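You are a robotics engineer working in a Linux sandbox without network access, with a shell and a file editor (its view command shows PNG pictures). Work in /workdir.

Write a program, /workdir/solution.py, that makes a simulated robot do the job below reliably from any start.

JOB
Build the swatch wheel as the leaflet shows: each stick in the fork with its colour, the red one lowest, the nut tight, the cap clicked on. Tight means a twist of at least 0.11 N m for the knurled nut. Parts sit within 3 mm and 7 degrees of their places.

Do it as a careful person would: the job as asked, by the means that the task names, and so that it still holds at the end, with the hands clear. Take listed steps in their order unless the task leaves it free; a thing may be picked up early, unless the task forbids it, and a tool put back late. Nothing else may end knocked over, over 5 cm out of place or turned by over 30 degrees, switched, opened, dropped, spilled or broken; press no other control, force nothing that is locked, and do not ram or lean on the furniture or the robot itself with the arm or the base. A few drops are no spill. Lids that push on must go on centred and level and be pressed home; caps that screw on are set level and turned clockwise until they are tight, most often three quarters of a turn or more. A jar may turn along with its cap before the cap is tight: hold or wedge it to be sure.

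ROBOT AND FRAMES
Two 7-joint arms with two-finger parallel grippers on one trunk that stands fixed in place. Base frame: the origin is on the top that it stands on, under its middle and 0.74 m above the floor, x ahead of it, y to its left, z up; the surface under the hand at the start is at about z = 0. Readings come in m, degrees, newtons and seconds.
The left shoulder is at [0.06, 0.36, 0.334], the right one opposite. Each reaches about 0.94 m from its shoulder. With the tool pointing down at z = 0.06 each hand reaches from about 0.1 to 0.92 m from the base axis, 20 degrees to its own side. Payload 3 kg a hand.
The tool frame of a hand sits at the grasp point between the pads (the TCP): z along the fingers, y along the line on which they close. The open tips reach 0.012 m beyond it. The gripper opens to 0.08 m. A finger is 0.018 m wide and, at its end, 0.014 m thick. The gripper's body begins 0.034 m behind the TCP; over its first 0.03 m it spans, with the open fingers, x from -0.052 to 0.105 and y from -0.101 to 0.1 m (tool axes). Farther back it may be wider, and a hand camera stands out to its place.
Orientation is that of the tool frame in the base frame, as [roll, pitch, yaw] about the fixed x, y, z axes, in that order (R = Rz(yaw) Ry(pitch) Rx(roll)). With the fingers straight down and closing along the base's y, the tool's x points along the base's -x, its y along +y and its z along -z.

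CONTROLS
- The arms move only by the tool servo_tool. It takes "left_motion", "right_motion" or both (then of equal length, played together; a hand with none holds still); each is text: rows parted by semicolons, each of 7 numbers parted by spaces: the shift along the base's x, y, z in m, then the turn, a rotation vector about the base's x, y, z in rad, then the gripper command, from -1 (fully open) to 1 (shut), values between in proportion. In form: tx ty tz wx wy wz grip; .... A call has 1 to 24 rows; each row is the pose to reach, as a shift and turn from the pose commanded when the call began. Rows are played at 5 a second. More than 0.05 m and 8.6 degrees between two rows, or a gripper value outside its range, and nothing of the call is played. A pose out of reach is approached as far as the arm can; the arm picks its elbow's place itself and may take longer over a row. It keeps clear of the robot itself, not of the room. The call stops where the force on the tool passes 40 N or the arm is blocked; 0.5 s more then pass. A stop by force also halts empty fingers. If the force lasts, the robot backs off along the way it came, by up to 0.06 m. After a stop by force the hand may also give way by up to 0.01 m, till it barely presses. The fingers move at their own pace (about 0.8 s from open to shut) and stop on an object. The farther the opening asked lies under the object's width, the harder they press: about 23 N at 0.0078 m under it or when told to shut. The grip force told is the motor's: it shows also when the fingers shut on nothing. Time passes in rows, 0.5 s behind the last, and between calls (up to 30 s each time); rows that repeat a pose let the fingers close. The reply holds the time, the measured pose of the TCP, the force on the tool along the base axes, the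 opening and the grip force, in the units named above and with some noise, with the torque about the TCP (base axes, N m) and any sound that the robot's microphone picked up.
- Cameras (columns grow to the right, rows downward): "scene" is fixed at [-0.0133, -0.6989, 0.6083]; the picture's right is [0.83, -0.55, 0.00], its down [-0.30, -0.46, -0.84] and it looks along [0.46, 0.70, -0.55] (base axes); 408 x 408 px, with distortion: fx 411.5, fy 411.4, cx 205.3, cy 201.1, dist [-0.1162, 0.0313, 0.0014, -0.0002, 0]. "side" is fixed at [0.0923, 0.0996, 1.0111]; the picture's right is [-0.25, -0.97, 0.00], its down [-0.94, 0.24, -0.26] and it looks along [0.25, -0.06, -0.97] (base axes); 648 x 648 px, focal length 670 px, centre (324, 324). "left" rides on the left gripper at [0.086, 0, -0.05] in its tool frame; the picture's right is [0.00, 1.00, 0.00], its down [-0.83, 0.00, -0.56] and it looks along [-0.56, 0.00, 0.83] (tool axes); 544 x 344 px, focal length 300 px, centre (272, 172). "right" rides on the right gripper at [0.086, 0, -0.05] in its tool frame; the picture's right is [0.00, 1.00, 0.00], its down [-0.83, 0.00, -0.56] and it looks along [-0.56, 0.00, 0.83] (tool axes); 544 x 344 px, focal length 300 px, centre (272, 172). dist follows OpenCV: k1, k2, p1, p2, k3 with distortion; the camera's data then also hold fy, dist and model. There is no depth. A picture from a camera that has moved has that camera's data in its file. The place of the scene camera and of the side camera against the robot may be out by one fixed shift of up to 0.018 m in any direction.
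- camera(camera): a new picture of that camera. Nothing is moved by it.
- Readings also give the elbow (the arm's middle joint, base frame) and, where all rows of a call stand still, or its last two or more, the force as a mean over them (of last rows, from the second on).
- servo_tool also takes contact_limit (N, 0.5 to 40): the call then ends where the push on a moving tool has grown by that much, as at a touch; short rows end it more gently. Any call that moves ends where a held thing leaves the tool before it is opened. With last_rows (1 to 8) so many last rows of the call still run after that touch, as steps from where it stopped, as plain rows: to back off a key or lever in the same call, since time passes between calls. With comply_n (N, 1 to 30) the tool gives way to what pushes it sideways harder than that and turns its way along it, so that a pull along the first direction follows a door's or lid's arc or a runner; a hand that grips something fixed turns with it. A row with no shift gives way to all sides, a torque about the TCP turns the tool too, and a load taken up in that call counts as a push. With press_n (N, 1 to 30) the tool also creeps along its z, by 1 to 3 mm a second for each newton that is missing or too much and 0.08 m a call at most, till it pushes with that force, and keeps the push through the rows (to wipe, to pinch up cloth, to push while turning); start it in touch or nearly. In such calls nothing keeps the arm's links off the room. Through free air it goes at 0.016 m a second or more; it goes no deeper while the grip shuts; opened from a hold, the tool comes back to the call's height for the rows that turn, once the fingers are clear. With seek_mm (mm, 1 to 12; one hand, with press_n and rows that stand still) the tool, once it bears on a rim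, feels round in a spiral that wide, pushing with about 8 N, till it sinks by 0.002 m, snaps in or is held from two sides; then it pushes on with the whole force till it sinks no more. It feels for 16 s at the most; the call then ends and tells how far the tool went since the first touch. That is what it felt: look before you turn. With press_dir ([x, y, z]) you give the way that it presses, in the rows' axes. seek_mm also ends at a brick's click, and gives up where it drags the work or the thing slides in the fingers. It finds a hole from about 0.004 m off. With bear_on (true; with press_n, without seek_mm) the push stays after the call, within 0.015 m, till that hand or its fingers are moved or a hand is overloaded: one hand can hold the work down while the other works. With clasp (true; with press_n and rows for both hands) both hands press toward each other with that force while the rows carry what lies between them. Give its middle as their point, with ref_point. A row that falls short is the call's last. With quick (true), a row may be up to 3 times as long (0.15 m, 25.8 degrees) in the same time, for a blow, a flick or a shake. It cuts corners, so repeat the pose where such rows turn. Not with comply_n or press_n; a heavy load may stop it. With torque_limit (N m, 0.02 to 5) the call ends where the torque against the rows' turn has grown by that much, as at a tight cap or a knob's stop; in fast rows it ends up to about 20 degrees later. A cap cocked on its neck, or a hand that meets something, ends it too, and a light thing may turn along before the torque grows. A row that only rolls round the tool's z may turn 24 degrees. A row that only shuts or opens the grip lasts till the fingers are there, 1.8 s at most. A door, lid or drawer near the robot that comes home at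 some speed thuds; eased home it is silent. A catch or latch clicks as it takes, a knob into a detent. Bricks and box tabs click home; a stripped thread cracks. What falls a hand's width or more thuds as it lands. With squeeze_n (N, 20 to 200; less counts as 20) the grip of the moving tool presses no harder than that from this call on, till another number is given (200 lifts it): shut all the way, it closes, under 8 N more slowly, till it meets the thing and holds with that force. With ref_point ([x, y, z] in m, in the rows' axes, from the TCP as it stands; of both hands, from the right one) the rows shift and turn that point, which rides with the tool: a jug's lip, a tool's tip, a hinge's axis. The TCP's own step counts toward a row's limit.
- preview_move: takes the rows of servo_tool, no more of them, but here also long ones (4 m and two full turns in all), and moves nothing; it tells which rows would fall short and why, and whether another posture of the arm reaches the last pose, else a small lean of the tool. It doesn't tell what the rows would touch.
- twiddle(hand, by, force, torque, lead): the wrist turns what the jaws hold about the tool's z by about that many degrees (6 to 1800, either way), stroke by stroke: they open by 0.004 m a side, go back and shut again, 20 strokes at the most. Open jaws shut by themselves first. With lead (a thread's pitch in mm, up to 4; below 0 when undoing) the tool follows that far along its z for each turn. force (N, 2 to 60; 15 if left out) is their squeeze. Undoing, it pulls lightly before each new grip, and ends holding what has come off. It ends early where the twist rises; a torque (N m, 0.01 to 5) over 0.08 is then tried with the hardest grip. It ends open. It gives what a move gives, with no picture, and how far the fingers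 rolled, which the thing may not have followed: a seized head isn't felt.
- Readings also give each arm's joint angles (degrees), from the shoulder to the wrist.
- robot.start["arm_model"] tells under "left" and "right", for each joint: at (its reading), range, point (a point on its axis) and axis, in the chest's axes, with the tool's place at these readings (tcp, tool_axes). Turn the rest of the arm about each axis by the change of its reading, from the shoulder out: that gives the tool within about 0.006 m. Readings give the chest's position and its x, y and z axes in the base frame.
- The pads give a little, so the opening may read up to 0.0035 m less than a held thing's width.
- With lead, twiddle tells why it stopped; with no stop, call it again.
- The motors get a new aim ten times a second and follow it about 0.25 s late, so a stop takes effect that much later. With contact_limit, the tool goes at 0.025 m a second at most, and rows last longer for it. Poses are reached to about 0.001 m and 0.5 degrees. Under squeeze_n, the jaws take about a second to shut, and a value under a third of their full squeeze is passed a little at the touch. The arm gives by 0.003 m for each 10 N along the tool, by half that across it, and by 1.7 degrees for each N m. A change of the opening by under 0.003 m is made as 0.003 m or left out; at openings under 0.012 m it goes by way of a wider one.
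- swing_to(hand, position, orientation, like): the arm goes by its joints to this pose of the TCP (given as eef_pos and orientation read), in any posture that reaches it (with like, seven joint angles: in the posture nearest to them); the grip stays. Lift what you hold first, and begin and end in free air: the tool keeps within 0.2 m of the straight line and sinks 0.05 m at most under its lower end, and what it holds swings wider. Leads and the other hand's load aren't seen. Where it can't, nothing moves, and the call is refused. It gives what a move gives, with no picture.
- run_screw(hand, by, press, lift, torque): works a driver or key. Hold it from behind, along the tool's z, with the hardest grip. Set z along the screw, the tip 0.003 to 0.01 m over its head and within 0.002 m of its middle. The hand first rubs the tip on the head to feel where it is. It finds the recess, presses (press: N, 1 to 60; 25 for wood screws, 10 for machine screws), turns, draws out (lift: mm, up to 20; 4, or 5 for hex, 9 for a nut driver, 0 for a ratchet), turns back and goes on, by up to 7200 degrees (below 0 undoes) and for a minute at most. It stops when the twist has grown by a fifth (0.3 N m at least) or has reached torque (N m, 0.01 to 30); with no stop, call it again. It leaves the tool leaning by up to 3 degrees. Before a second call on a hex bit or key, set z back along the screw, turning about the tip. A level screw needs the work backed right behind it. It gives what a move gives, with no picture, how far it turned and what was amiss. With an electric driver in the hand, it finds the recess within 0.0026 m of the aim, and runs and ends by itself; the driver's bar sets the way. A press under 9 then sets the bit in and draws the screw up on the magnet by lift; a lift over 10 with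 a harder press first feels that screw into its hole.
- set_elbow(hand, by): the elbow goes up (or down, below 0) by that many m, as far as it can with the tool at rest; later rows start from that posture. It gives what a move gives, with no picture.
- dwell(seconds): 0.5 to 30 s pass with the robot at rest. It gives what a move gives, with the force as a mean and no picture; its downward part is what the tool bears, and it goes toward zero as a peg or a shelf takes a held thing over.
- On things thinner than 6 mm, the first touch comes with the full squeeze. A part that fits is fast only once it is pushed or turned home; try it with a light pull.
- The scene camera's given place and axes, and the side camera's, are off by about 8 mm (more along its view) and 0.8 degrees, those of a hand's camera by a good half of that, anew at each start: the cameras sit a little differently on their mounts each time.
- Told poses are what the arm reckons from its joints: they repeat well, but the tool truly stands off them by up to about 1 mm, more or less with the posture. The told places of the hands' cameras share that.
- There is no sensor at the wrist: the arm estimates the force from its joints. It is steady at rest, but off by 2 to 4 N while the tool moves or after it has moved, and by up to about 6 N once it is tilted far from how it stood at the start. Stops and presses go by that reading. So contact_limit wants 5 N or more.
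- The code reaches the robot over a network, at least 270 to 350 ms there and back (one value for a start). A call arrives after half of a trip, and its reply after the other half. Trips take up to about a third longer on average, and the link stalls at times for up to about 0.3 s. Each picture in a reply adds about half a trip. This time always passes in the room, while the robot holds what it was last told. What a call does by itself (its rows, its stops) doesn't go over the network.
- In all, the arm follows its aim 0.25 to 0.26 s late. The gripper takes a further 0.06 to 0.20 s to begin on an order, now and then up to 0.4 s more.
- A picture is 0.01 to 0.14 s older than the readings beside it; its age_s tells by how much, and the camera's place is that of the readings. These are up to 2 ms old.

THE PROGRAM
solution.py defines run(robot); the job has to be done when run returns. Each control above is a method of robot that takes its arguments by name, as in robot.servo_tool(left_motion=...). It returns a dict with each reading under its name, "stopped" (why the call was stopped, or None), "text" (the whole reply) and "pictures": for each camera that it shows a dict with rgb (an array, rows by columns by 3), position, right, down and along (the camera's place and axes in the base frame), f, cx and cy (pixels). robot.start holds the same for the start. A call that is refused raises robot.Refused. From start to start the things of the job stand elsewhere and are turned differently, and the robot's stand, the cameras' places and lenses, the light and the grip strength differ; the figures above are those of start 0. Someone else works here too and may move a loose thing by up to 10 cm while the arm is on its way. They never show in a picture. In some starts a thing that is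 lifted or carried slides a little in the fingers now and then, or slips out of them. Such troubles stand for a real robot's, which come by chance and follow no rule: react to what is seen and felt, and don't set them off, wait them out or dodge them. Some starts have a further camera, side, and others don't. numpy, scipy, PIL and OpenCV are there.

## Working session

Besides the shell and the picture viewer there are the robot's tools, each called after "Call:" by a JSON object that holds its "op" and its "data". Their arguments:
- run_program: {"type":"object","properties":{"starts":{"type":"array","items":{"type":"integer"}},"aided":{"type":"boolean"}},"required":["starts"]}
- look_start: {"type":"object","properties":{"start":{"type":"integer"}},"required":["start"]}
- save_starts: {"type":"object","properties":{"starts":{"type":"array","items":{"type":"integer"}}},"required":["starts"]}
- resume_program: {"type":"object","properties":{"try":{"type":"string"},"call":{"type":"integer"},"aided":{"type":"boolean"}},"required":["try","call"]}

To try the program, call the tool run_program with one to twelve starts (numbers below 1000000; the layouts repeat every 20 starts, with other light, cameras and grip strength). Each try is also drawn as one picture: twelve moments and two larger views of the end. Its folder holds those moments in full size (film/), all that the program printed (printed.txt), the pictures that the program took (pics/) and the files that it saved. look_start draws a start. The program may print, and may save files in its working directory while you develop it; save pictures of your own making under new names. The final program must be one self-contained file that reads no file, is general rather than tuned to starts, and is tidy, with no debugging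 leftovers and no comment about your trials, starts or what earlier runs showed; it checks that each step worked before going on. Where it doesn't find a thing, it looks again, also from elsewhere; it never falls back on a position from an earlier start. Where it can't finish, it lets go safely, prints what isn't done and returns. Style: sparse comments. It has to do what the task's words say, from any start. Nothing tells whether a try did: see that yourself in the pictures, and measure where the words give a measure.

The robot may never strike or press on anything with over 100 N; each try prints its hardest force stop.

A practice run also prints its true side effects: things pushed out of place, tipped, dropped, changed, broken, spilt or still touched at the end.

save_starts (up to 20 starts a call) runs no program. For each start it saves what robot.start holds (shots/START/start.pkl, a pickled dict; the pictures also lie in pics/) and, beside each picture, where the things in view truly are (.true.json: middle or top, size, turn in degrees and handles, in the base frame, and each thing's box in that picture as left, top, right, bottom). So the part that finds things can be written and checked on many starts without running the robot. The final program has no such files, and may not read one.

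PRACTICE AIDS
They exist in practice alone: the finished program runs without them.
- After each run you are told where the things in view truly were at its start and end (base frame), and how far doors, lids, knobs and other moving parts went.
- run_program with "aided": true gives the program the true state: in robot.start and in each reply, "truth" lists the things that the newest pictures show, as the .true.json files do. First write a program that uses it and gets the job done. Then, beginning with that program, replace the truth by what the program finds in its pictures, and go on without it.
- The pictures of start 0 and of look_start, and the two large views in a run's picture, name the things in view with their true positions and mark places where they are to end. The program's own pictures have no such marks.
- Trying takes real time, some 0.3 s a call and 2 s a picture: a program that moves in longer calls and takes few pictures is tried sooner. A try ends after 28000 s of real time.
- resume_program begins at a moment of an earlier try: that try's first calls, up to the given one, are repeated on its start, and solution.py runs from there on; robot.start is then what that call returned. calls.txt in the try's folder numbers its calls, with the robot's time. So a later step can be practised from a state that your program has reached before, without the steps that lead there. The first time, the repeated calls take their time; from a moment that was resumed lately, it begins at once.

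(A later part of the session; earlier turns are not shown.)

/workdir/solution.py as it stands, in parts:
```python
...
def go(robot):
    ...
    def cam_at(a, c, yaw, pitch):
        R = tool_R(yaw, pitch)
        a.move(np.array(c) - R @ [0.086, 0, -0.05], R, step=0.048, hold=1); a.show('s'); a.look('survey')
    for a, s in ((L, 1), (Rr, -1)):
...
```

View /workdir/view/a.png

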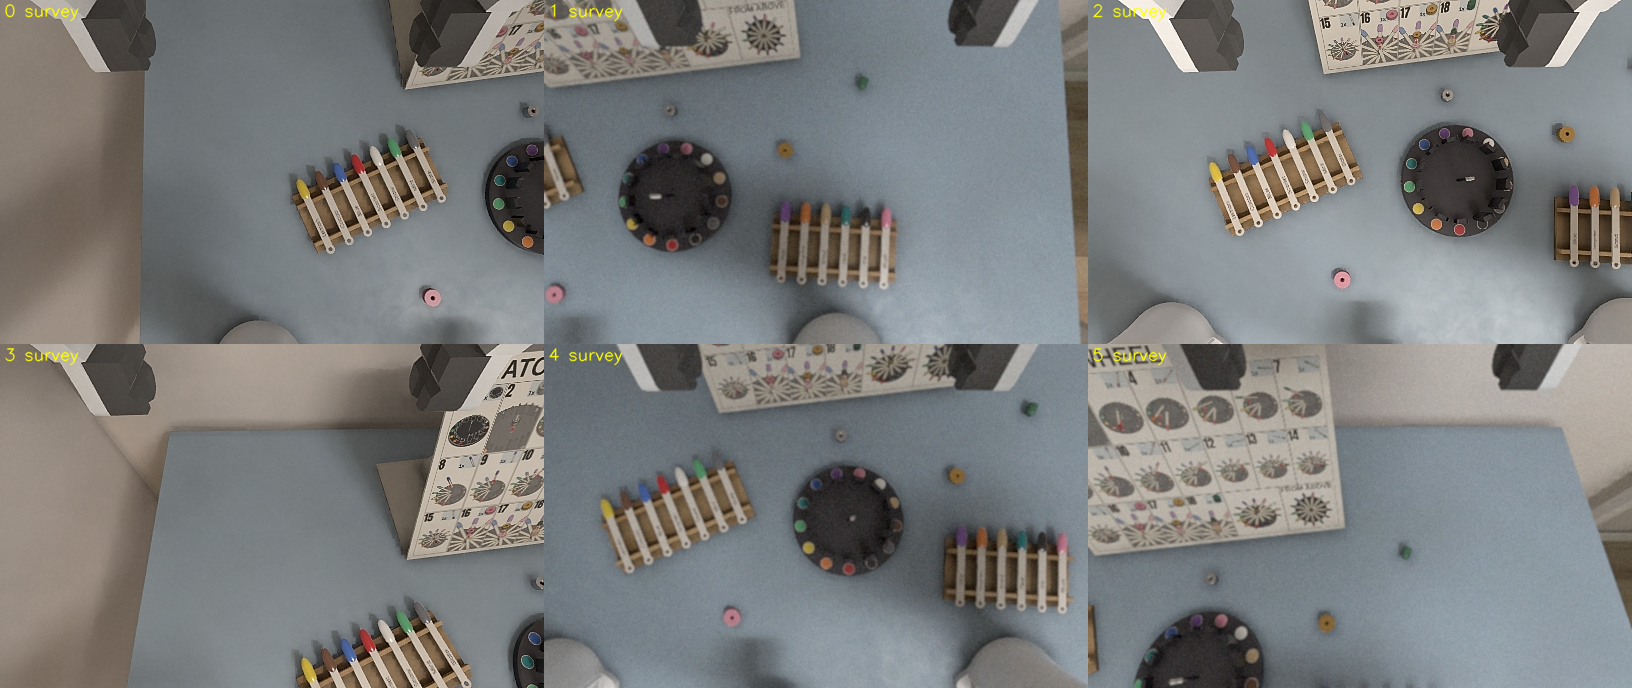

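Call:
{"op": "run_program", "data": {"starts": [0,1,2,3,4,6,7,8,9,10]}}

```text
start 0: the program ran to its end; ended at 19 s after 14 calls; force stops 0; side effects: none; picture: runs/009_start0/film.png
truly, at the start (base frame, m): hub collar middle [0.475, 0.249, 0.006], turned -8.0 degrees; red display stick middle [0.335, 0.25, 0.018], turned 20.0 degrees; orange display stick middle [0.39, -0.196, 0.018], turned -2.0 degrees; yellow display stick middle [0.301, 0.34, 0.018], turned 20.0 degrees; green display stick middle [0.357, 0.19, 0.018], turned 20.0 degrees; teal display stick middle [0.387, -0.26, 0.018], turned -2.0 degrees; blue display stick middle [0.324, 0.28, 0.018], turned 20.0 degrees; purple display stick middle [0.392, -0.164, 0.018], turned -2.0 degrees; pink display stick middle [0.385, -0.324, 0.018], turned -2.0 degrees; white display stick middle [0.346, 0.22, 0.018], turned 20.0 degrees; beige display stick middle [0.389, -0.228, 0.018], turned -2.0 degrees; brown display stick middle [0.313, 0.31, 0.018], turned 20.0 degrees; grey display stick middle [0.368, 0.16, 0.018], turned 20.0 degrees; black display stick middle [0.386, -0.292, 0.018], turned -2.0 degrees; hub washer middle [0.139, 0.234, 0.004], turned 62.0 degrees; knurled nut middle [0.35, -0.38, 0.006], turned -147.0 degrees
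truly, at the end (base frame, m): hub collar middle [0.475, 0.249, 0.006], turned -8.0 degrees; red display stick middle [0.335, 0.25, 0.018], turned 20.0 degrees; orange display stick middle [0.39, -0.196, 0.018], turned -2.0 degrees; yellow display stick middle [0.301, 0.34, 0.018], turned 20.0 degrees; green display stick middle [0.357, 0.19, 0.018], turned 20.0 degrees; teal display stick middle [0.387, -0.26, 0.018], turned -2.0 degrees; blue display stick middle [0.324, 0.28, 0.018], turned 20.0 degrees; purple display stick middle [0.392, -0.164, 0.018], turned -2.0 degrees; pink display stick middle [0.385, -0.324, 0.018], turned -2.0 degrees; white display stick middle [0.346, 0.22, 0.018], turned 20.0 degrees; beige display stick middle [0.389, -0.228, 0.018], turned -2.0 degrees; brown display stick middle [0.313, 0.31, 0.018], turned 20.0 degrees; grey display stick middle [0.368, 0.16, 0.018], turned 20.0 degrees; black display stick middle [0.386, -0.292, 0.018], turned -2.0 degrees; hub washer middle [0.139, 0.234, 0.004], turned 62.0 degrees; knurled nut middle [0.35, -0.38, 0.006], turned -147.0 degrees
s p [380.  329.7 414. ] cmd-p [-0.52  0.3  -0.3 ] F [0.9, 1.3, 1.5] w 0.0799 0.0 q [0.1, -22.6, 3.4, 127.6, 2.7, 104.7, 2.8]
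s p [ 379.2 -330.2  413.9] cmd-p [ 0.28  0.2  -0.2 ] F [-0.8, -0.3, -0.3] w 0.0799 0.1 q [22.8, -23.6, -16.2, 127.7, -1.4, 104.7, 9.6]
s p [348.6  49.5 413.6] cmd-p [0.88 0.5  0.1 ] F [1.6, 2.2, 1.4] w 0.0799 0.1 q [12.6, -10.6, 23.4, 116.1, 21.0, 98.8, 33.2]
s p [435.8 330.3 435.9] cmd-p [ 0.21 -0.3  -0.07] F [-0.4, -0.8, 0.5] w 0.0799 0.1 q [0.3, -26.5, 3.2, 128.4, 1.9, 88.0, 2.8]
s p [349.6 -50.  413.8] cmd-p [-0.12  0.   -0.1 ] F [0.3, -2.6, -0.5] w 0.0799 0.2 q [34.0, -9.7, 3.6, 116.3, 18.4, 97.6, 35.9]
s p [ 436.3 -330.7  436.2] cmd-p [-0.29  0.7  -0.37] F [0.2, 0.1, 0.6] w 0.0799 0.0 q [21.8, -27.3, -14.4, 128.1, -5.0, 88.4, 9.9]

start 1: the program ran to its end; ended at 20 s after 14 calls; force stops 0; side effects: none; picture: runs/009_start1/film.png
truly, at the start (base frame, m): hub collar middle [0.236, -0.119, 0.006], turned 27.0 degrees; red display stick middle [0.463, 0.165, 0.018], turned 22.0 degrees; orange display stick middle [0.343, -0.275, 0.018], turned 18.0 degrees; yellow display stick middle [0.427, 0.254, 0.018], turned 22.0 degrees; green display stick middle [0.487, 0.106, 0.018], turned 22.0 degrees; teal display stick middle [0.363, -0.336, 0.018], turned 18.0 degrees; blue display stick middle [0.451, 0.195, 0.018], turned 22.0 degrees; purple display stick middle [0.333, -0.245, 0.018], turned 18.0 degrees; pink display stick middle [0.383, -0.397, 0.018], turned 18.0 degrees; white display stick middle [0.475, 0.135, 0.018], turned 22.0 degrees; beige display stick middle [0.353, -0.306, 0.018], turned 18.0 degrees; brown display stick middle [0.439, 0.224, 0.018], turned 22.0 degrees; grey display stick middle [0.499, 0.076, 0.018], turned 22.0 degrees; black display stick middle [0.373, -0.366, 0.018], turned 18.0 degrees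; hub washer middle [0.176, -0.021, 0.004], turned -4.0 degrees; knurled nut middle [0.222, -0.423, 0.006], turned -29.0 degrees
truly, at the end (base frame, m): hub collar middle [0.236, -0.119, 0.006], turned 27.0 degrees; red display stick middle [0.463, 0.165, 0.018], turned 22.0 degrees; orange display stick middle [0.343, -0.275, 0.018], turned 18.0 degrees; yellow display stick middle [0.427, 0.254, 0.018], turned 22.0 degrees; green display stick middle [0.487, 0.106, 0.018], turned 22.0 degrees; teal display stick middle [0.363, -0.336, 0.018], turned 18.0 degrees; blue display stick middle [0.451, 0.195, 0.018], turned 22.0 degrees; purple display stick middle [0.333, -0.245, 0.018], turned 18.0 degrees; pink display stick middle [0.383, -0.397, 0.018], turned 18.0 degrees; white display stick middle [0.475, 0.135, 0.018], turned 22.0 degrees; beige display stick middle [0.353, -0.306, 0.018], turned 18.0 degrees; brown display stick middle [0.439, 0.224, 0.018], turned 22.0 degrees; grey display stick middle [0.499, 0.076, 0.018], turned 22.0 degrees; black display stick middle [0.373, -0.366, 0.018], turned 18.0 degrees; hub washer middle [0.176, -0.021, 0.004], turned -4.0 degrees; knurled nut middle [0.222, -0.423, 0.006], turned -29.0 degrees
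s p [379.  330.  413.6] cmd-p [0.48 0.   0.1 ] F [-0.3, 0.0, -1.2] w 0.08 0.0 q [9.8, -22.7, -5.0, 127.7, 1.0, 104.7, 5.4]
s p [ 379.6 -330.2  414.1] cmd-p [-0.12  0.2  -0.4 ] F [-1.2, 1.0, -0.3] w 0.08 0.1 q [4.6, -22.5, -0.5, 127.5, 1.8, 104.8, 4.1]
s p [349.   49.5 414.1] cmd-p [ 0.48  0.5  -0.4 ] F [-1.2, 1.9, -1.3] w 0.08 0.1 q [21.9, -9.9, 14.9, 116.0, 19.8, 98.4, 34.2]
s p [435.8 330.  436.5] cmd-p [ 0.21  0.   -0.67] F [-1.4, 1.3, -1.7] w 0.08 0.1 q [8.4, -26.4, -3.4, 128.2, -0.6, 88.1, 5.4]
s p [349.4 -49.8 413.9] cmd-p [ 0.08 -0.2  -0.2 ] F [-0.3, -0.9, 1.2] w 0.08 0.1 q [16.9, -10.2, 19.4, 116.0, 20.3, 98.6, 33.8]
s p [ 435.8 -330.3  436.4] cmd-p [ 0.21  0.3  -0.57] F [-0.1, -0.4, -1.0] w 0.08 0.0 q [4.0, -26.5, 0.1, 128.4, 0.8, 88.0, 3.8]

start 2: the program ran to its end; ended at 18 s after 14 calls; force stops 0; side effects: none; picture: runs/009_start2/film.png
truly, at the start (base frame, m): hub collar middle [0.174, 0.031, 0.006], turned -66.0 degrees; red display stick middle [0.465, 0.118, 0.018], turned 12.0 degrees; orange display stick middle [0.333, -0.348, 0.018], turned 5.0 degrees; yellow display stick middle [0.444, 0.211, 0.018], turned 12.0 degrees; green display stick middle [0.479, 0.055, 0.018], turned 12.0 degrees; teal display stick middle [0.338, -0.412, 0.018], turned 5.0 degrees; blue display stick middle [0.458, 0.149, 0.018], turned 12.0 degrees; purple display stick middle [0.331, -0.316, 0.018], turned 5.0 degrees; pink display stick middle [0.343, -0.475, 0.018], turned 5.0 degrees; white display stick middle [0.472, 0.087, 0.018], turned 12.0 degrees; beige display stick middle [0.336, -0.38, 0.018], turned 5.0 degrees; brown display stick middle [0.451, 0.18, 0.018], turned 12.0 degrees; grey display stick middle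 [0.486, 0.024, 0.018], turned 12.0 degrees; black display stick middle [0.341, -0.443, 0.018], turned 5.0 degrees; hub washer middle [0.194, -0.154, 0.004], turned -155.0 degrees; knurled nut middle [0.266, -0.012, 0.006], turned -91.0 degrees
truly, at the end (base frame, m): hub collar middle [0.174, 0.031, 0.006], turned -66.0 degrees; red display stick middle [0.465, 0.118, 0.018], turned 12.0 degrees; orange display stick middle [0.333, -0.348, 0.018], turned 5.0 degrees; yellow display stick middle [0.444, 0.211, 0.018], turned 12.0 degrees; green display stick middle [0.479, 0.055, 0.018], turned 12.0 degrees; teal display stick middle [0.338, -0.412, 0.018], turned 5.0 degrees; blue display stick middle [0.458, 0.149, 0.018], turned 12.0 degrees; purple display stick middle [0.331, -0.316, 0.018], turned 5.0 degrees; pink display stick middle [0.343, -0.475, 0.018], turned 5.0 degrees; white display stick middle [0.472, 0.087, 0.018], turned 12.0 degrees; beige display stick middle [0.336, -0.38, 0.018], turned 5.0 degrees; brown display stick middle [0.451, 0.18, 0.018], turned 12.0 degrees; grey display stick middle [0.486, 0.024, 0.018], turned 12.0 degrees; black display stick middle [0.341, -0.443, 0.018], turned 5.0 degrees; hub washer middle [0.194, -0.154, 0.004], turned -155.0 degrees; knurled nut middle [0.266, -0.012, 0.006], turned -91.0 degrees
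s p [379.7 329.6 414. ] cmd-p [-0.22  0.4  -0.3 ] F [-0.8, -0.9, 0.7] w 0.0801 0.0 q [0.6, -22.4, 2.9, 127.5, 2.7, 104.8, 2.9]
s p [ 379.  -329.5  413.8] cmd-p [ 0.48 -0.5  -0.1 ] F [-0.6, -0.7, 2.8] w 0.0801 0.1 q [10.1, -22.7, -5.3, 127.7, 1.0, 104.6, 5.8]
s p [348.9  49.3 413.8] cmd-p [ 0.58  0.7  -0.1 ] F [-1.5, 0.1, 0.5] w 0.0801 0.0 q [13.1, -10.4, 22.9, 115.9, 20.8, 98.9, 33.3]
s p [436.2 330.2 436. ] cmd-p [-0.19 -0.2  -0.17] F [-1.4, -0.9, 0.2] w 0.0801 0.0 q [0.7, -26.4, 2.8, 128.3, 1.8, 88.0, 3.1]
s p [349.  -49.7 414.1] cmd-p [ 0.48 -0.3  -0.4 ] F [-1.1, -1.4, 2.4] w 0.0801 0.1 q [22.1, -10.0, 14.6, 116.1, 19.8, 98.3, 34.5]
s p [ 435.9 -330.6  435.6] cmd-p [0.11 0.6  0.23] F [-0.8, -1.2, -1.1] w 0.0801 0.1 q [10.6, -26.4, -5.3, 128.3, -1.2, 88.1, 5.9]

start 3: the program ran to its end; ended at 19 s after 14 calls; force stops 0; side effects: none; picture: runs/009_start3/film.png
truly, at the start (base frame, m): hub collar middle [0.25, -0.134, 0.006], turned -179.0 degrees; red display stick middle [0.271, 0.242, 0.018], turned 20.0 degrees; orange display stick middle [0.399, -0.235, 0.018], turned -13.0 degrees; yellow display stick middle [0.238, 0.332, 0.018], turned 20.0 degrees; green display stick middle [0.293, 0.182, 0.018], turned 20.0 degrees; teal display stick middle [0.384, -0.298, 0.018], turned -13.0 degrees; blue display stick middle [0.26, 0.272, 0.018], turned 20.0 degrees; purple display stick middle [0.406, -0.204, 0.018], turned -13.0 degrees; pink display stick middle [0.369, -0.36, 0.018], turned -13.0 degrees; white display stick middle [0.282, 0.212, 0.018], turned 20.0 degrees; beige display stick middle [0.391, -0.266, 0.018], turned -13.0 degrees; brown display stick middle [0.249, 0.302, 0.018], turned 20.0 degrees; grey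 display stick middle [0.304, 0.152, 0.018], turned 20.0 degrees; black display stick middle [0.376, -0.329, 0.018], turned -13.0 degrees; hub washer middle [0.511, 0.346, 0.004], turned 82.0 degrees; knurled nut middle [0.332, -0.489, 0.006], turned 78.0 degrees
truly, at the end (base frame, m): hub collar middle [0.25, -0.134, 0.006], turned -179.0 degrees; red display stick middle [0.271, 0.242, 0.018], turned 20.0 degrees; orange display stick middle [0.399, -0.235, 0.018], turned -13.0 degrees; yellow display stick middle [0.238, 0.332, 0.018], turned 20.0 degrees; green display stick middle [0.293, 0.182, 0.018], turned 20.0 degrees; teal display stick middle [0.384, -0.298, 0.018], turned -13.0 degrees; blue display stick middle [0.26, 0.272, 0.018], turned 20.0 degrees; purple display stick middle [0.406, -0.204, 0.018], turned -13.0 degrees; pink display stick middle [0.369, -0.36, 0.018], turned -13.0 degrees; white display stick middle [0.282, 0.212, 0.018], turned 20.0 degrees; beige display stick middle [0.391, -0.266, 0.018], turned -13.0 degrees; brown display stick middle [0.249, 0.302, 0.018], turned 20.0 degrees; grey display stick middle [0.304, 0.152, 0.018], turned 20.0 degrees; black display stick middle [0.376, -0.329, 0.018], turned -13.0 degrees; hub washer middle [0.511, 0.346, 0.004], turned 82.0 degrees; knurled nut middle [0.332, -0.489, 0.006], turned 78.0 degrees
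s p [379.7 329.4 414.1] cmd-p [-0.22  0.6  -0.4 ] F [0.7, 0.2, -1.7] w 0.0801 0.1 q [4.2, -22.5, -0.1, 127.6, 2.0, 104.8, 4.1]
s p [ 379.5 -329.6  413.8] cmd-p [-0.02 -0.4  -0.1 ] F [-0.5, 3.3, 0.9] w 0.0801 0.1 q [10.7, -22.8, -5.8, 127.7, 1.0, 104.6, 6.0]
s p [349.3  49.  413.6] cmd-p [0.18 1.   0.1 ] F [-0.2, 0.6, -1.9] w 0.0801 0.0 q [16.5, -10.1, 19.9, 115.9, 20.3, 98.7, 33.9]
s p [436.3 329.9 435.9] cmd-p [-0.29  0.1  -0.07] F [-0.5, -0.2, -1.0] w 0.0801 0.1 q [3.7, -26.4, 0.3, 128.4, 1.0, 87.9, 3.7]
s p [348.9 -49.9 413.9] cmd-p [ 0.58 -0.1  -0.2 ] F [-0.7, 1.1, 0.8] w 0.0801 0.0 q [22.6, -10.1, 14.1, 116.3, 19.8, 98.1, 34.6]
s p [ 435.8 -330.3  436. ] cmd-p [ 0.21  0.3  -0.17] F [0.1, 2.7, 0.0] w 0.0801 0.1 q [9.1, -26.4, -4.1, 128.3, -0.6, 88.1, 5.5]

start 4: the program ran to its end; ended at 19 s after 14 calls; force stops 0; side effects: none; picture: runs/009_start4/film.png
truly, at the start (base frame, m): hub collar middle [0.193, -0.135, 0.006], turned 107.0 degrees; red display stick middle [0.314, 0.179, 0.018], turned -16.0 degrees; orange display stick middle [0.284, -0.282, 0.018], turned 33.0 degrees; yellow display stick middle [0.341, 0.271, 0.018], turned -16.0 degrees; green display stick middle [0.296, 0.117, 0.018], turned -16.0 degrees; teal display stick middle [0.319, -0.336, 0.018], turned 33.0 degrees; blue display stick middle [0.323, 0.209, 0.018], turned -16.0 degrees; purple display stick middle [0.267, -0.256, 0.018], turned 33.0 degrees; pink display stick middle [0.354, -0.39, 0.018], turned 33.0 degrees; white display stick middle [0.305, 0.148, 0.018], turned -16.0 degrees; beige display stick middle [0.302, -0.309, 0.018], turned 33.0 degrees; brown display stick middle [0.332, 0.24, 0.018], turned -16.0 degrees; grey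 display stick middle [0.287, 0.086, 0.018], turned -16.0 degrees; black display stick middle [0.336, -0.363, 0.018], turned 33.0 degrees; hub washer middle [0.114, -0.025, 0.004], turned -163.0 degrees; knurled nut middle [0.452, -0.068, 0.006], turned 48.0 degrees
truly, at the end (base frame, m): hub collar middle [0.193, -0.135, 0.006], turned 107.0 degrees; red display stick middle [0.314, 0.179, 0.018], turned -16.0 degrees; orange display stick middle [0.284, -0.282, 0.018], turned 33.0 degrees; yellow display stick middle [0.341, 0.271, 0.018], turned -16.0 degrees; green display stick middle [0.296, 0.117, 0.018], turned -16.0 degrees; teal display stick middle [0.319, -0.336, 0.018], turned 33.0 degrees; blue display stick middle [0.323, 0.209, 0.018], turned -16.0 degrees; purple display stick middle [0.267, -0.256, 0.018], turned 33.0 degrees; pink display stick middle [0.354, -0.39, 0.018], turned 33.0 degrees; white display stick middle [0.305, 0.148, 0.018], turned -16.0 degrees; beige display stick middle [0.302, -0.309, 0.018], turned 33.0 degrees; brown display stick middle [0.332, 0.24, 0.018], turned -16.0 degrees; grey display stick middle [0.287, 0.086, 0.018], turned -16.0 degrees; black display stick middle [0.336, -0.363, 0.018], turned 33.0 degrees; hub washer middle [0.114, -0.025, 0.004], turned -163.0 degrees; knurled nut middle [0.452, -0.068, 0.006], turned 48.0 degrees
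s p [379.4 330.  413.7] cmd-p [ 0.08  0.   -0.  ] F [2.9, 0.8, -0.6] w 0.0801 0.0 q [2.1, -22.6, 1.6, 127.7, 2.4, 104.6, 3.1]
s p [ 378.9 -330.5  413.9] cmd-p [ 0.58  0.5  -0.2 ] F [1.2, 0.4, -1.8] w 0.0801 0.1 q [15.3, -23.1, -9.7, 127.8, -0.1, 104.6, 7.3]
s p [348.6  49.2 413.7] cmd-p [ 0.88  0.8  -0.  ] F [2.2, 2.5, -1.2] w 0.0801 0.1 q [14.5, -10.4, 21.7, 116.1, 20.7, 98.6, 33.3]
s p [435.4 330.3 435.5] cmd-p [ 0.61 -0.3   0.33] F [1.5, 0.2, -1.8] w 0.0801 0.2 q [2.0, -26.5, 1.8, 128.5, 1.4, 88.0, 3.2]
s p [348.9 -49.7 414. ] cmd-p [ 0.58 -0.3  -0.3 ] F [-0.1, 0.0, -1.1] w 0.0801 0.1 q [27.0, -9.9, 10.2, 116.2, 19.2, 97.9, 35.1]
s p [ 435.5 -330.6  436.3] cmd-p [ 0.51  0.6  -0.47] F [0.7, 1.4, -0.2] w 0.0801 0.1 q [15.3, -26.9, -9.1, 128.3, -3.0, 88.1, 7.8]

start 6: the program ran to its end; ended at 20 s after 14 calls; force stops 0; side effects: none; picture: runs/009_start6/film.png
truly, at the start (base frame, m): hub collar middle [0.249, 0.167, 0.006], turned -23.0 degrees; red display stick middle [0.379, 0.124, 0.018], turned -3.0 degrees; orange display stick middle [0.434, -0.329, 0.018], turned -7.0 degrees; yellow display stick middle [0.384, 0.22, 0.018], turned -3.0 degrees; green display stick middle [0.375, 0.06, 0.018], turned -3.0 degrees; teal display stick middle [0.426, -0.392, 0.018], turned -7.0 degrees; blue display stick middle [0.381, 0.156, 0.018], turned -3.0 degrees; purple display stick middle [0.438, -0.297, 0.018], turned -7.0 degrees; pink display stick middle [0.418, -0.456, 0.018], turned -7.0 degrees; white display stick middle [0.377, 0.092, 0.018], turned -3.0 degrees; beige display stick middle [0.43, -0.36, 0.018], turned -7.0 degrees; brown display stick middle [0.382, 0.188, 0.018], turned -3.0 degrees; grey display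 stick middle [0.373, 0.028, 0.018], turned -3.0 degrees; black display stick middle [0.422, -0.424, 0.018], turned -7.0 degrees; hub washer middle [0.482, 0.081, 0.004], turned 11.0 degrees; knurled nut middle [0.51, -0.184, 0.006], turned 100.0 degrees
truly, at the end (base frame, m): hub collar middle [0.249, 0.167, 0.006], turned -23.0 degrees; red display stick middle [0.379, 0.124, 0.018], turned -3.0 degrees; orange display stick middle [0.434, -0.329, 0.018], turned -7.0 degrees; yellow display stick middle [0.384, 0.22, 0.018], turned -3.0 degrees; green display stick middle [0.375, 0.06, 0.018], turned -3.0 degrees; teal display stick middle [0.426, -0.392, 0.018], turned -7.0 degrees; blue display stick middle [0.381, 0.156, 0.018], turned -3.0 degrees; purple display stick middle [0.438, -0.297, 0.018], turned -7.0 degrees; pink display stick middle [0.418, -0.456, 0.018], turned -7.0 degrees; white display stick middle [0.377, 0.092, 0.018], turned -3.0 degrees; beige display stick middle [0.43, -0.36, 0.018], turned -7.0 degrees; brown display stick middle [0.382, 0.188, 0.018], turned -3.0 degrees; grey display stick middle [0.373, 0.028, 0.018], turned -3.0 degrees; black display stick middle [0.422, -0.424, 0.018], turned -7.0 degrees; hub washer middle [0.482, 0.081, 0.004], turned 11.0 degrees; knurled nut middle [0.51, -0.184, 0.006], turned 100.0 degrees
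s p [379.3 330.3 413.9] cmd-p [ 0.18 -0.3  -0.2 ] F [0.5, 0.1, 0.7] w 0.0801 0.1 q [2.8, -22.5, 1.0, 127.6, 2.2, 104.9, 3.5]
s p [ 379.5 -329.7  413.5] cmd-p [-0.02 -0.3   0.2 ] F [0.6, 0.0, -1.0] w 0.0801 0.0 q [25.9, -24.1, -18.6, 127.8, -2.1, 104.5, 10.8]
s p [349.5  49.6 414.2] cmd-p [-0.02  0.4  -0.5 ] F [0.8, 1.2, 0.0] w 0.0801 0.1 q [15.2, -10.2, 21.0, 115.8, 20.5, 98.8, 33.6]
s p [435.7 330.  436.3] cmd-p [ 0.31  0.   -0.47] F [-1.0, -0.2, 0.7] w 0.0801 0.0 q [2.6, -26.5, 1.4, 128.4, 1.1, 88.1, 3.4]
s p [349.4 -49.8 413.4] cmd-p [ 0.08 -0.2   0.3 ] F [-0.8, -0.3, -1.8] w 0.0801 0.0 q [36.8, -9.7, 1.1, 116.4, 18.0, 97.3, 36.3]
s p [ 436.1 -330.6  435.9] cmd-p [-0.09  0.6  -0.07] F [0.8, 0.3, -0.3] w 0.0801 0.1 q [24.3, -27.5, -16.3, 128.1, -5.8, 88.6, 10.9]

start 7: the program ran to its end; ended at 20 s after 14 calls; force stops 0; side effects: none; picture: runs/009_start7/film.png
truly, at the start (base frame, m): hub collar middle [0.169, 0.027, 0.006], turned 69.0 degrees; red display stick middle [0.326, 0.165, 0.018], turned -16.0 degrees; orange display stick middle [0.338, -0.36, 0.018], turned 4.0 degrees; yellow display stick middle [0.353, 0.257, 0.018], turned -16.0 degrees; green display stick middle [0.308, 0.103, 0.018], turned -16.0 degrees; teal display stick middle [0.342, -0.424, 0.018], turned 4.0 degrees; blue display stick middle [0.335, 0.196, 0.018], turned -16.0 degrees; purple display stick middle [0.336, -0.328, 0.018], turned 4.0 degrees; pink display stick middle [0.347, -0.488, 0.018], turned 4.0 degrees; white display stick middle [0.317, 0.134, 0.018], turned -16.0 degrees; beige display stick middle [0.34, -0.392, 0.018], turned 4.0 degrees; brown display stick middle [0.344, 0.226, 0.018], turned -16.0 degrees; grey display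 stick middle [0.299, 0.073, 0.018], turned -16.0 degrees; black display stick middle [0.344, -0.456, 0.018], turned 4.0 degrees; hub washer middle [0.112, -0.038, 0.004], turned 21.0 degrees; knurled nut middle [0.137, -0.214, 0.006], turned -65.0 degrees
truly, at the end (base frame, m): hub collar middle [0.169, 0.027, 0.006], turned 69.0 degrees; red display stick middle [0.326, 0.165, 0.018], turned -16.0 degrees; orange display stick middle [0.338, -0.36, 0.018], turned 4.0 degrees; yellow display stick middle [0.353, 0.257, 0.018], turned -16.0 degrees; green display stick middle [0.308, 0.103, 0.018], turned -16.0 degrees; teal display stick middle [0.342, -0.424, 0.018], turned 4.0 degrees; blue display stick middle [0.335, 0.196, 0.018], turned -16.0 degrees; purple display stick middle [0.336, -0.328, 0.018], turned 4.0 degrees; pink display stick middle [0.347, -0.488, 0.018], turned 4.0 degrees; white display stick middle [0.317, 0.134, 0.018], turned -16.0 degrees; beige display stick middle [0.34, -0.392, 0.018], turned 4.0 degrees; brown display stick middle [0.344, 0.226, 0.018], turned -16.0 degrees; grey display stick middle [0.299, 0.073, 0.018], turned -16.0 degrees; black display stick middle [0.344, -0.456, 0.018], turned 4.0 degrees; hub washer middle [0.112, -0.038, 0.004], turned 21.0 degrees; knurled nut middle [0.137, -0.214, 0.006], turned -65.0 degrees
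s p [379.5 330.4 414.1] cmd-p [-0.02 -0.4  -0.4 ] F [0.6, -1.9, -1.1] w 0.08 0.1 q [3.0, -22.4, 0.7, 127.5, 2.3, 104.9, 3.7]
s p [ 379.6 -329.6  414.1] cmd-p [-0.12 -0.4  -0.4 ] F [-0.3, 1.6, 1.6] w 0.08 0.1 q [5.0, -22.5, -0.9, 127.6, 2.0, 104.7, 4.2]
s p [348.8  49.6 413.5] cmd-p [0.68 0.4  0.2 ] F [-0.2, -1.7, -1.3] w 0.08 0.0 q [15.4, -10.3, 20.8, 116.1, 20.7, 98.7, 33.7]
s p [435.9 330.6 435.8] cmd-p [ 0.11 -0.6   0.03] F [-0.6, -1.1, -1.3] w 0.08 0.1 q [2.8, -26.4, 1.1, 128.4, 1.1, 88.0, 3.5]
s p [348.5 -49.6 413.8] cmd-p [ 0.98 -0.4  -0.1 ] F [1.2, -1.0, -0.6] w 0.08 0.1 q [17.3, -10.3, 19.1, 116.2, 20.5, 98.5, 33.8]
s p [ 436.2 -330.3  436.1] cmd-p [-0.19  0.3  -0.27] F [-0.1, 0.9, 1.2] w 0.08 0.1 q [4.4, -26.3, -0.2, 128.2, 0.7, 88.1, 3.9]

start 8: the program ran to its end; ended at 20 s after 14 calls; force stops 0; side effects: none; picture: runs/009_start8/film.png
truly, at the start (base frame, m): hub collar middle [0.171, 0.263, 0.006], turned -121.0 degrees; red display stick middle [0.336, 0.183, 0.018], turned 14.0 degrees; orange display stick middle [0.441, -0.264, 0.018], turned 29.0 degrees; yellow display stick middle [0.314, 0.276, 0.018], turned 14.0 degrees; green display stick middle [0.352, 0.121, 0.018], turned 14.0 degrees; teal display stick middle [0.473, -0.32, 0.018], turned 29.0 degrees; blue display stick middle [0.329, 0.214, 0.018], turned 14.0 degrees; purple display stick middle [0.426, -0.236, 0.018], turned 29.0 degrees; pink display stick middle [0.504, -0.376, 0.018], turned 29.0 degrees; white display stick middle [0.344, 0.152, 0.018], turned 14.0 degrees; beige display stick middle [0.457, -0.292, 0.018], turned 29.0 degrees; brown display stick middle [0.321, 0.245, 0.018], turned 14.0 degrees; grey display stick middle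 [0.359, 0.09, 0.018], turned 14.0 degrees; black display stick middle [0.488, -0.348, 0.018], turned 29.0 degrees; hub washer middle [0.455, 0.395, 0.004], turned -67.0 degrees; knurled nut middle [0.12, -0.241, 0.006], turned 142.0 degrees
truly, at the end (base frame, m): hub collar middle [0.171, 0.263, 0.006], turned -121.0 degrees; red display stick middle [0.336, 0.183, 0.018], turned 14.0 degrees; orange display stick middle [0.441, -0.264, 0.018], turned 29.0 degrees; yellow display stick middle [0.314, 0.276, 0.018], turned 14.0 degrees; green display stick middle [0.352, 0.121, 0.018], turned 14.0 degrees; teal display stick middle [0.473, -0.32, 0.018], turned 29.0 degrees; blue display stick middle [0.329, 0.214, 0.018], turned 14.0 degrees; purple display stick middle [0.426, -0.236, 0.018], turned 29.0 degrees; pink display stick middle [0.504, -0.376, 0.018], turned 29.0 degrees; white display stick middle [0.344, 0.152, 0.018], turned 14.0 degrees; beige display stick middle [0.457, -0.292, 0.018], turned 29.0 degrees; brown display stick middle [0.321, 0.245, 0.018], turned 14.0 degrees; grey display stick middle [0.359, 0.09, 0.018], turned 14.0 degrees; black display stick middle [0.488, -0.348, 0.018], turned 29.0 degrees; hub washer middle [0.455, 0.395, 0.004], turned -67.0 degrees; knurled nut middle [0.12, -0.241, 0.006], turned 142.0 degrees
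s p [379.1 330.6 414.3] cmd-p [ 0.38 -0.6  -0.6 ] F [-0.2, 1.1, -0.8] w 0.0801 0.0 q [-9.1, -23.0, 11.2, 127.5, 4.2, 105.1, 0.0]
s p [ 379.3 -330.5  413.6] cmd-p [0.18 0.5  0.1 ] F [0.2, 1.3, -0.2] w 0.0801 0.1 q [16.2, -22.9, -10.5, 127.7, -0.3, 104.7, 7.4]
s p [349.   49.4 413.5] cmd-p [0.48 0.6  0.2 ] F [-2.0, 1.2, -0.2] w 0.0801 0.0 q [3.7, -11.2, 31.6, 115.7, 21.9, 99.6, 32.1]
s p [435.9 330.6 436.1] cmd-p [ 0.11 -0.6  -0.27] F [-0.7, 0.4, -1.2] w 0.0801 0.2 q [-9.6, -27.0, 11.2, 128.2, 5.1, 88.3, -0.8]
s p [349.  -49.9 413.5] cmd-p [ 0.48 -0.1   0.2 ] F [-0.6, 0.1, -1.2] w 0.0801 0.1 q [27.8, -9.8, 9.4, 116.3, 19.1, 97.9, 35.2]
s p [ 436.2 -330.   436. ] cmd-p [-0.19  0.   -0.17] F [1.3, 2.1, -3.5] w 0.0801 0.1 q [16.5, -26.7, -10.1, 128.1, -3.2, 88.3, 8.2]

start 9: the program ran to its end; ended at 19 s after 14 calls; force stops 0; side effects: none; picture: runs/009_start9/film.png
truly, at the start (base frame, m): hub collar middle [0.274, 0.086, 0.006], turned 69.0 degrees; red display stick middle [0.415, 0.181, 0.018], turned 13.0 degrees; orange display stick middle [0.3, -0.264, 0.018], turned -1.0 degrees; yellow display stick middle [0.394, 0.274, 0.018], turned 13.0 degrees; green display stick middle [0.43, 0.118, 0.018], turned 13.0 degrees; teal display stick middle [0.299, -0.328, 0.018], turned -1.0 degrees; blue display stick middle [0.408, 0.212, 0.018], turned 13.0 degrees; purple display stick middle [0.301, -0.232, 0.018], turned -1.0 degrees; pink display stick middle [0.298, -0.392, 0.018], turned -1.0 degrees; white display stick middle [0.422, 0.15, 0.018], turned 13.0 degrees; beige display stick middle [0.3, -0.296, 0.018], turned -1.0 degrees; brown display stick middle [0.401, 0.243, 0.018], turned 13.0 degrees; grey display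 stick middle [0.437, 0.087, 0.018], turned 13.0 degrees; black display stick middle [0.298, -0.36, 0.018], turned -1.0 degrees; hub washer middle [0.292, 0.195, 0.004], turned -16.0 degrees; knurled nut middle [0.48, -0.27, 0.006], turned 149.0 degrees
truly, at the end (base frame, m): hub collar middle [0.274, 0.086, 0.006], turned 69.0 degrees; red display stick middle [0.415, 0.181, 0.018], turned 13.0 degrees; orange display stick middle [0.3, -0.264, 0.018], turned -1.0 degrees; yellow display stick middle [0.394, 0.274, 0.018], turned 13.0 degrees; green display stick middle [0.43, 0.118, 0.018], turned 13.0 degrees; teal display stick middle [0.299, -0.328, 0.018], turned -1.0 degrees; blue display stick middle [0.408, 0.212, 0.018], turned 13.0 degrees; purple display stick middle [0.301, -0.232, 0.018], turned -1.0 degrees; pink display stick middle [0.298, -0.392, 0.018], turned -1.0 degrees; white display stick middle [0.422, 0.15, 0.018], turned 13.0 degrees; beige display stick middle [0.3, -0.296, 0.018], turned -1.0 degrees; brown display stick middle [0.401, 0.243, 0.018], turned 13.0 degrees; grey display stick middle [0.437, 0.087, 0.018], turned 13.0 degrees; black display stick middle [0.298, -0.36, 0.018], turned -1.0 degrees; hub washer middle [0.292, 0.195, 0.004], turned -16.0 degrees; knurled nut middle [0.48, -0.27, 0.006], turned 149.0 degrees
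s p [379.7 330.2 414.1] cmd-p [-0.22 -0.2  -0.4 ] F [-1.0, -1.7, -1.8] w 0.08 0.0 q [2.2, -22.4, 1.5, 127.5, 2.3, 104.9, 3.3]
s p [ 379.4 -329.5  413.5] cmd-p [ 0.08 -0.5   0.2 ] F [-0.6, 0.1, -1.0] w 0.08 0.0 q [12.4, -22.6, -7.1, 127.6, 0.5, 104.8, 6.3]
s p [349.   50.2 413.8] cmd-p [ 0.48 -0.2  -0.1 ] F [-1.8, -0.5, -1.7] w 0.08 0.1 q [14.6, -10.3, 21.5, 116.0, 20.6, 98.8, 33.4]
s p [436.2 330.6 435.6] cmd-p [-0.19 -0.6   0.23] F [-0.5, -1.5, -1.5] w 0.08 0.0 q [2.1, -26.3, 1.7, 128.3, 1.3, 88.1, 3.1]
s p [349.  -49.5 413.7] cmd-p [ 0.48 -0.5  -0.  ] F [-0.9, -0.4, -0.4] w 0.08 0.0 q [24.3, -9.8, 12.7, 116.0, 19.4, 98.3, 34.7]
s p [ 436.1 -330.6  436.4] cmd-p [-0.09  0.6  -0.57] F [-1.4, -0.3, -0.4] w 0.08 0.0 q [12.5, -26.5, -6.9, 128.2, -1.7, 88.1, 6.7]

start 10: the program ran to its end; ended at 19 s after 14 calls; force stops 0; side effects: none; picture: runs/009_start10/film.png
truly, at the start (base frame, m): hub collar middle [0.241, 0.186, 0.006], turned 142.0 degrees; red display stick middle [0.354, 0.212, 0.018], turned -14.0 degrees; orange display stick middle [0.296, -0.264, 0.018], turned 30.0 degrees; yellow display stick middle [0.377, 0.305, 0.018], turned -14.0 degrees; green display stick middle [0.339, 0.15, 0.018], turned -14.0 degrees; teal display stick middle [0.328, -0.32, 0.018], turned 30.0 degrees; blue display stick middle [0.362, 0.243, 0.018], turned -14.0 degrees; purple display stick middle [0.28, -0.237, 0.018], turned 30.0 degrees; pink display stick middle [0.36, -0.375, 0.018], turned 30.0 degrees; white display stick middle [0.347, 0.181, 0.018], turned -14.0 degrees; beige display stick middle [0.312, -0.292, 0.018], turned 30.0 degrees; brown display stick middle [0.37, 0.274, 0.018], turned -14.0 degrees; grey display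 stick middle [0.332, 0.119, 0.018], turned -14.0 degrees; black display stick middle [0.344, -0.348, 0.018], turned 30.0 degrees; hub washer middle [0.235, 0.011, 0.004], turned 159.0 degrees; knurled nut middle [0.494, -0.105, 0.006], turned 2.0 degrees
truly, at the end (base frame, m): hub collar middle [0.241, 0.186, 0.006], turned 142.0 degrees; red display stick middle [0.354, 0.212, 0.018], turned -14.0 degrees; orange display stick middle [0.296, -0.264, 0.018], turned 30.0 degrees; yellow display stick middle [0.377, 0.305, 0.018], turned -14.0 degrees; green display stick middle [0.339, 0.15, 0.018], turned -14.0 degrees; teal display stick middle [0.328, -0.32, 0.018], turned 30.0 degrees; blue display stick middle [0.362, 0.243, 0.018], turned -14.0 degrees; purple display stick middle [0.28, -0.237, 0.018], turned 30.0 degrees; pink display stick middle [0.36, -0.375, 0.018], turned 30.0 degrees; white display stick middle [0.347, 0.181, 0.018], turned -14.0 degrees; beige display stick middle [0.312, -0.292, 0.018], turned 30.0 degrees; brown display stick middle [0.37, 0.274, 0.018], turned -14.0 degrees; grey display stick middle [0.332, 0.119, 0.018], turned -14.0 degrees; black display stick middle [0.344, -0.348, 0.018], turned 30.0 degrees; hub washer middle [0.235, 0.011, 0.004], turned 159.0 degrees; knurled nut middle [0.494, -0.105, 0.006], turned 2.0 degrees
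s p [379.  330.1 413.5] cmd-p [ 0.48 -0.1   0.2 ] F [0.3, 1.8, 0.5] w 0.0799 0.1 q [-9.9, -23.1, 11.8, 127.7, 4.6, 105.0, -0.3]
s p [ 379.4 -329.8  413.9] cmd-p [ 0.08 -0.2  -0.2 ] F [2.2, -1.5, 0.1] w 0.0799 0.2 q [13.8, -23.0, -8.4, 127.8, 0.2, 104.4, 7.0]
s p [348.9  50.1 413.5] cmd-p [ 0.58 -0.1   0.2 ] F [0.3, 0.6, -0.1] w 0.0799 0.0 q [2.8, -11.6, 32.2, 116.0, 22.2, 99.5, 31.8]
s p [435.7 330.4 435.9] cmd-p [ 0.31 -0.4  -0.07] F [1.8, 0.8, 0.3] w 0.0799 0.1 q [-10.1, -27.0, 11.5, 128.3, 5.3, 88.3, -1.0]
s p [348.7 -49.6 413.5] cmd-p [ 0.78 -0.4   0.2 ] F [-0.8, -3.2, 0.6] w 0.0799 0.0 q [25.6, -9.9, 11.5, 116.3, 19.2, 97.9, 35.0]
s p [ 435.8 -330.1  435. ] cmd-p [0.21 0.1  0.83] F [-0.8, -1.7, 0.1] w 0.0799 0.1 q [14.0, -26.8, -8.1, 128.5, -2.4, 87.9, 7.2]
```

```bash
cd /workdir; sed -i "s/ a.show('s');//" solution.py
```

```text
(no output)
```

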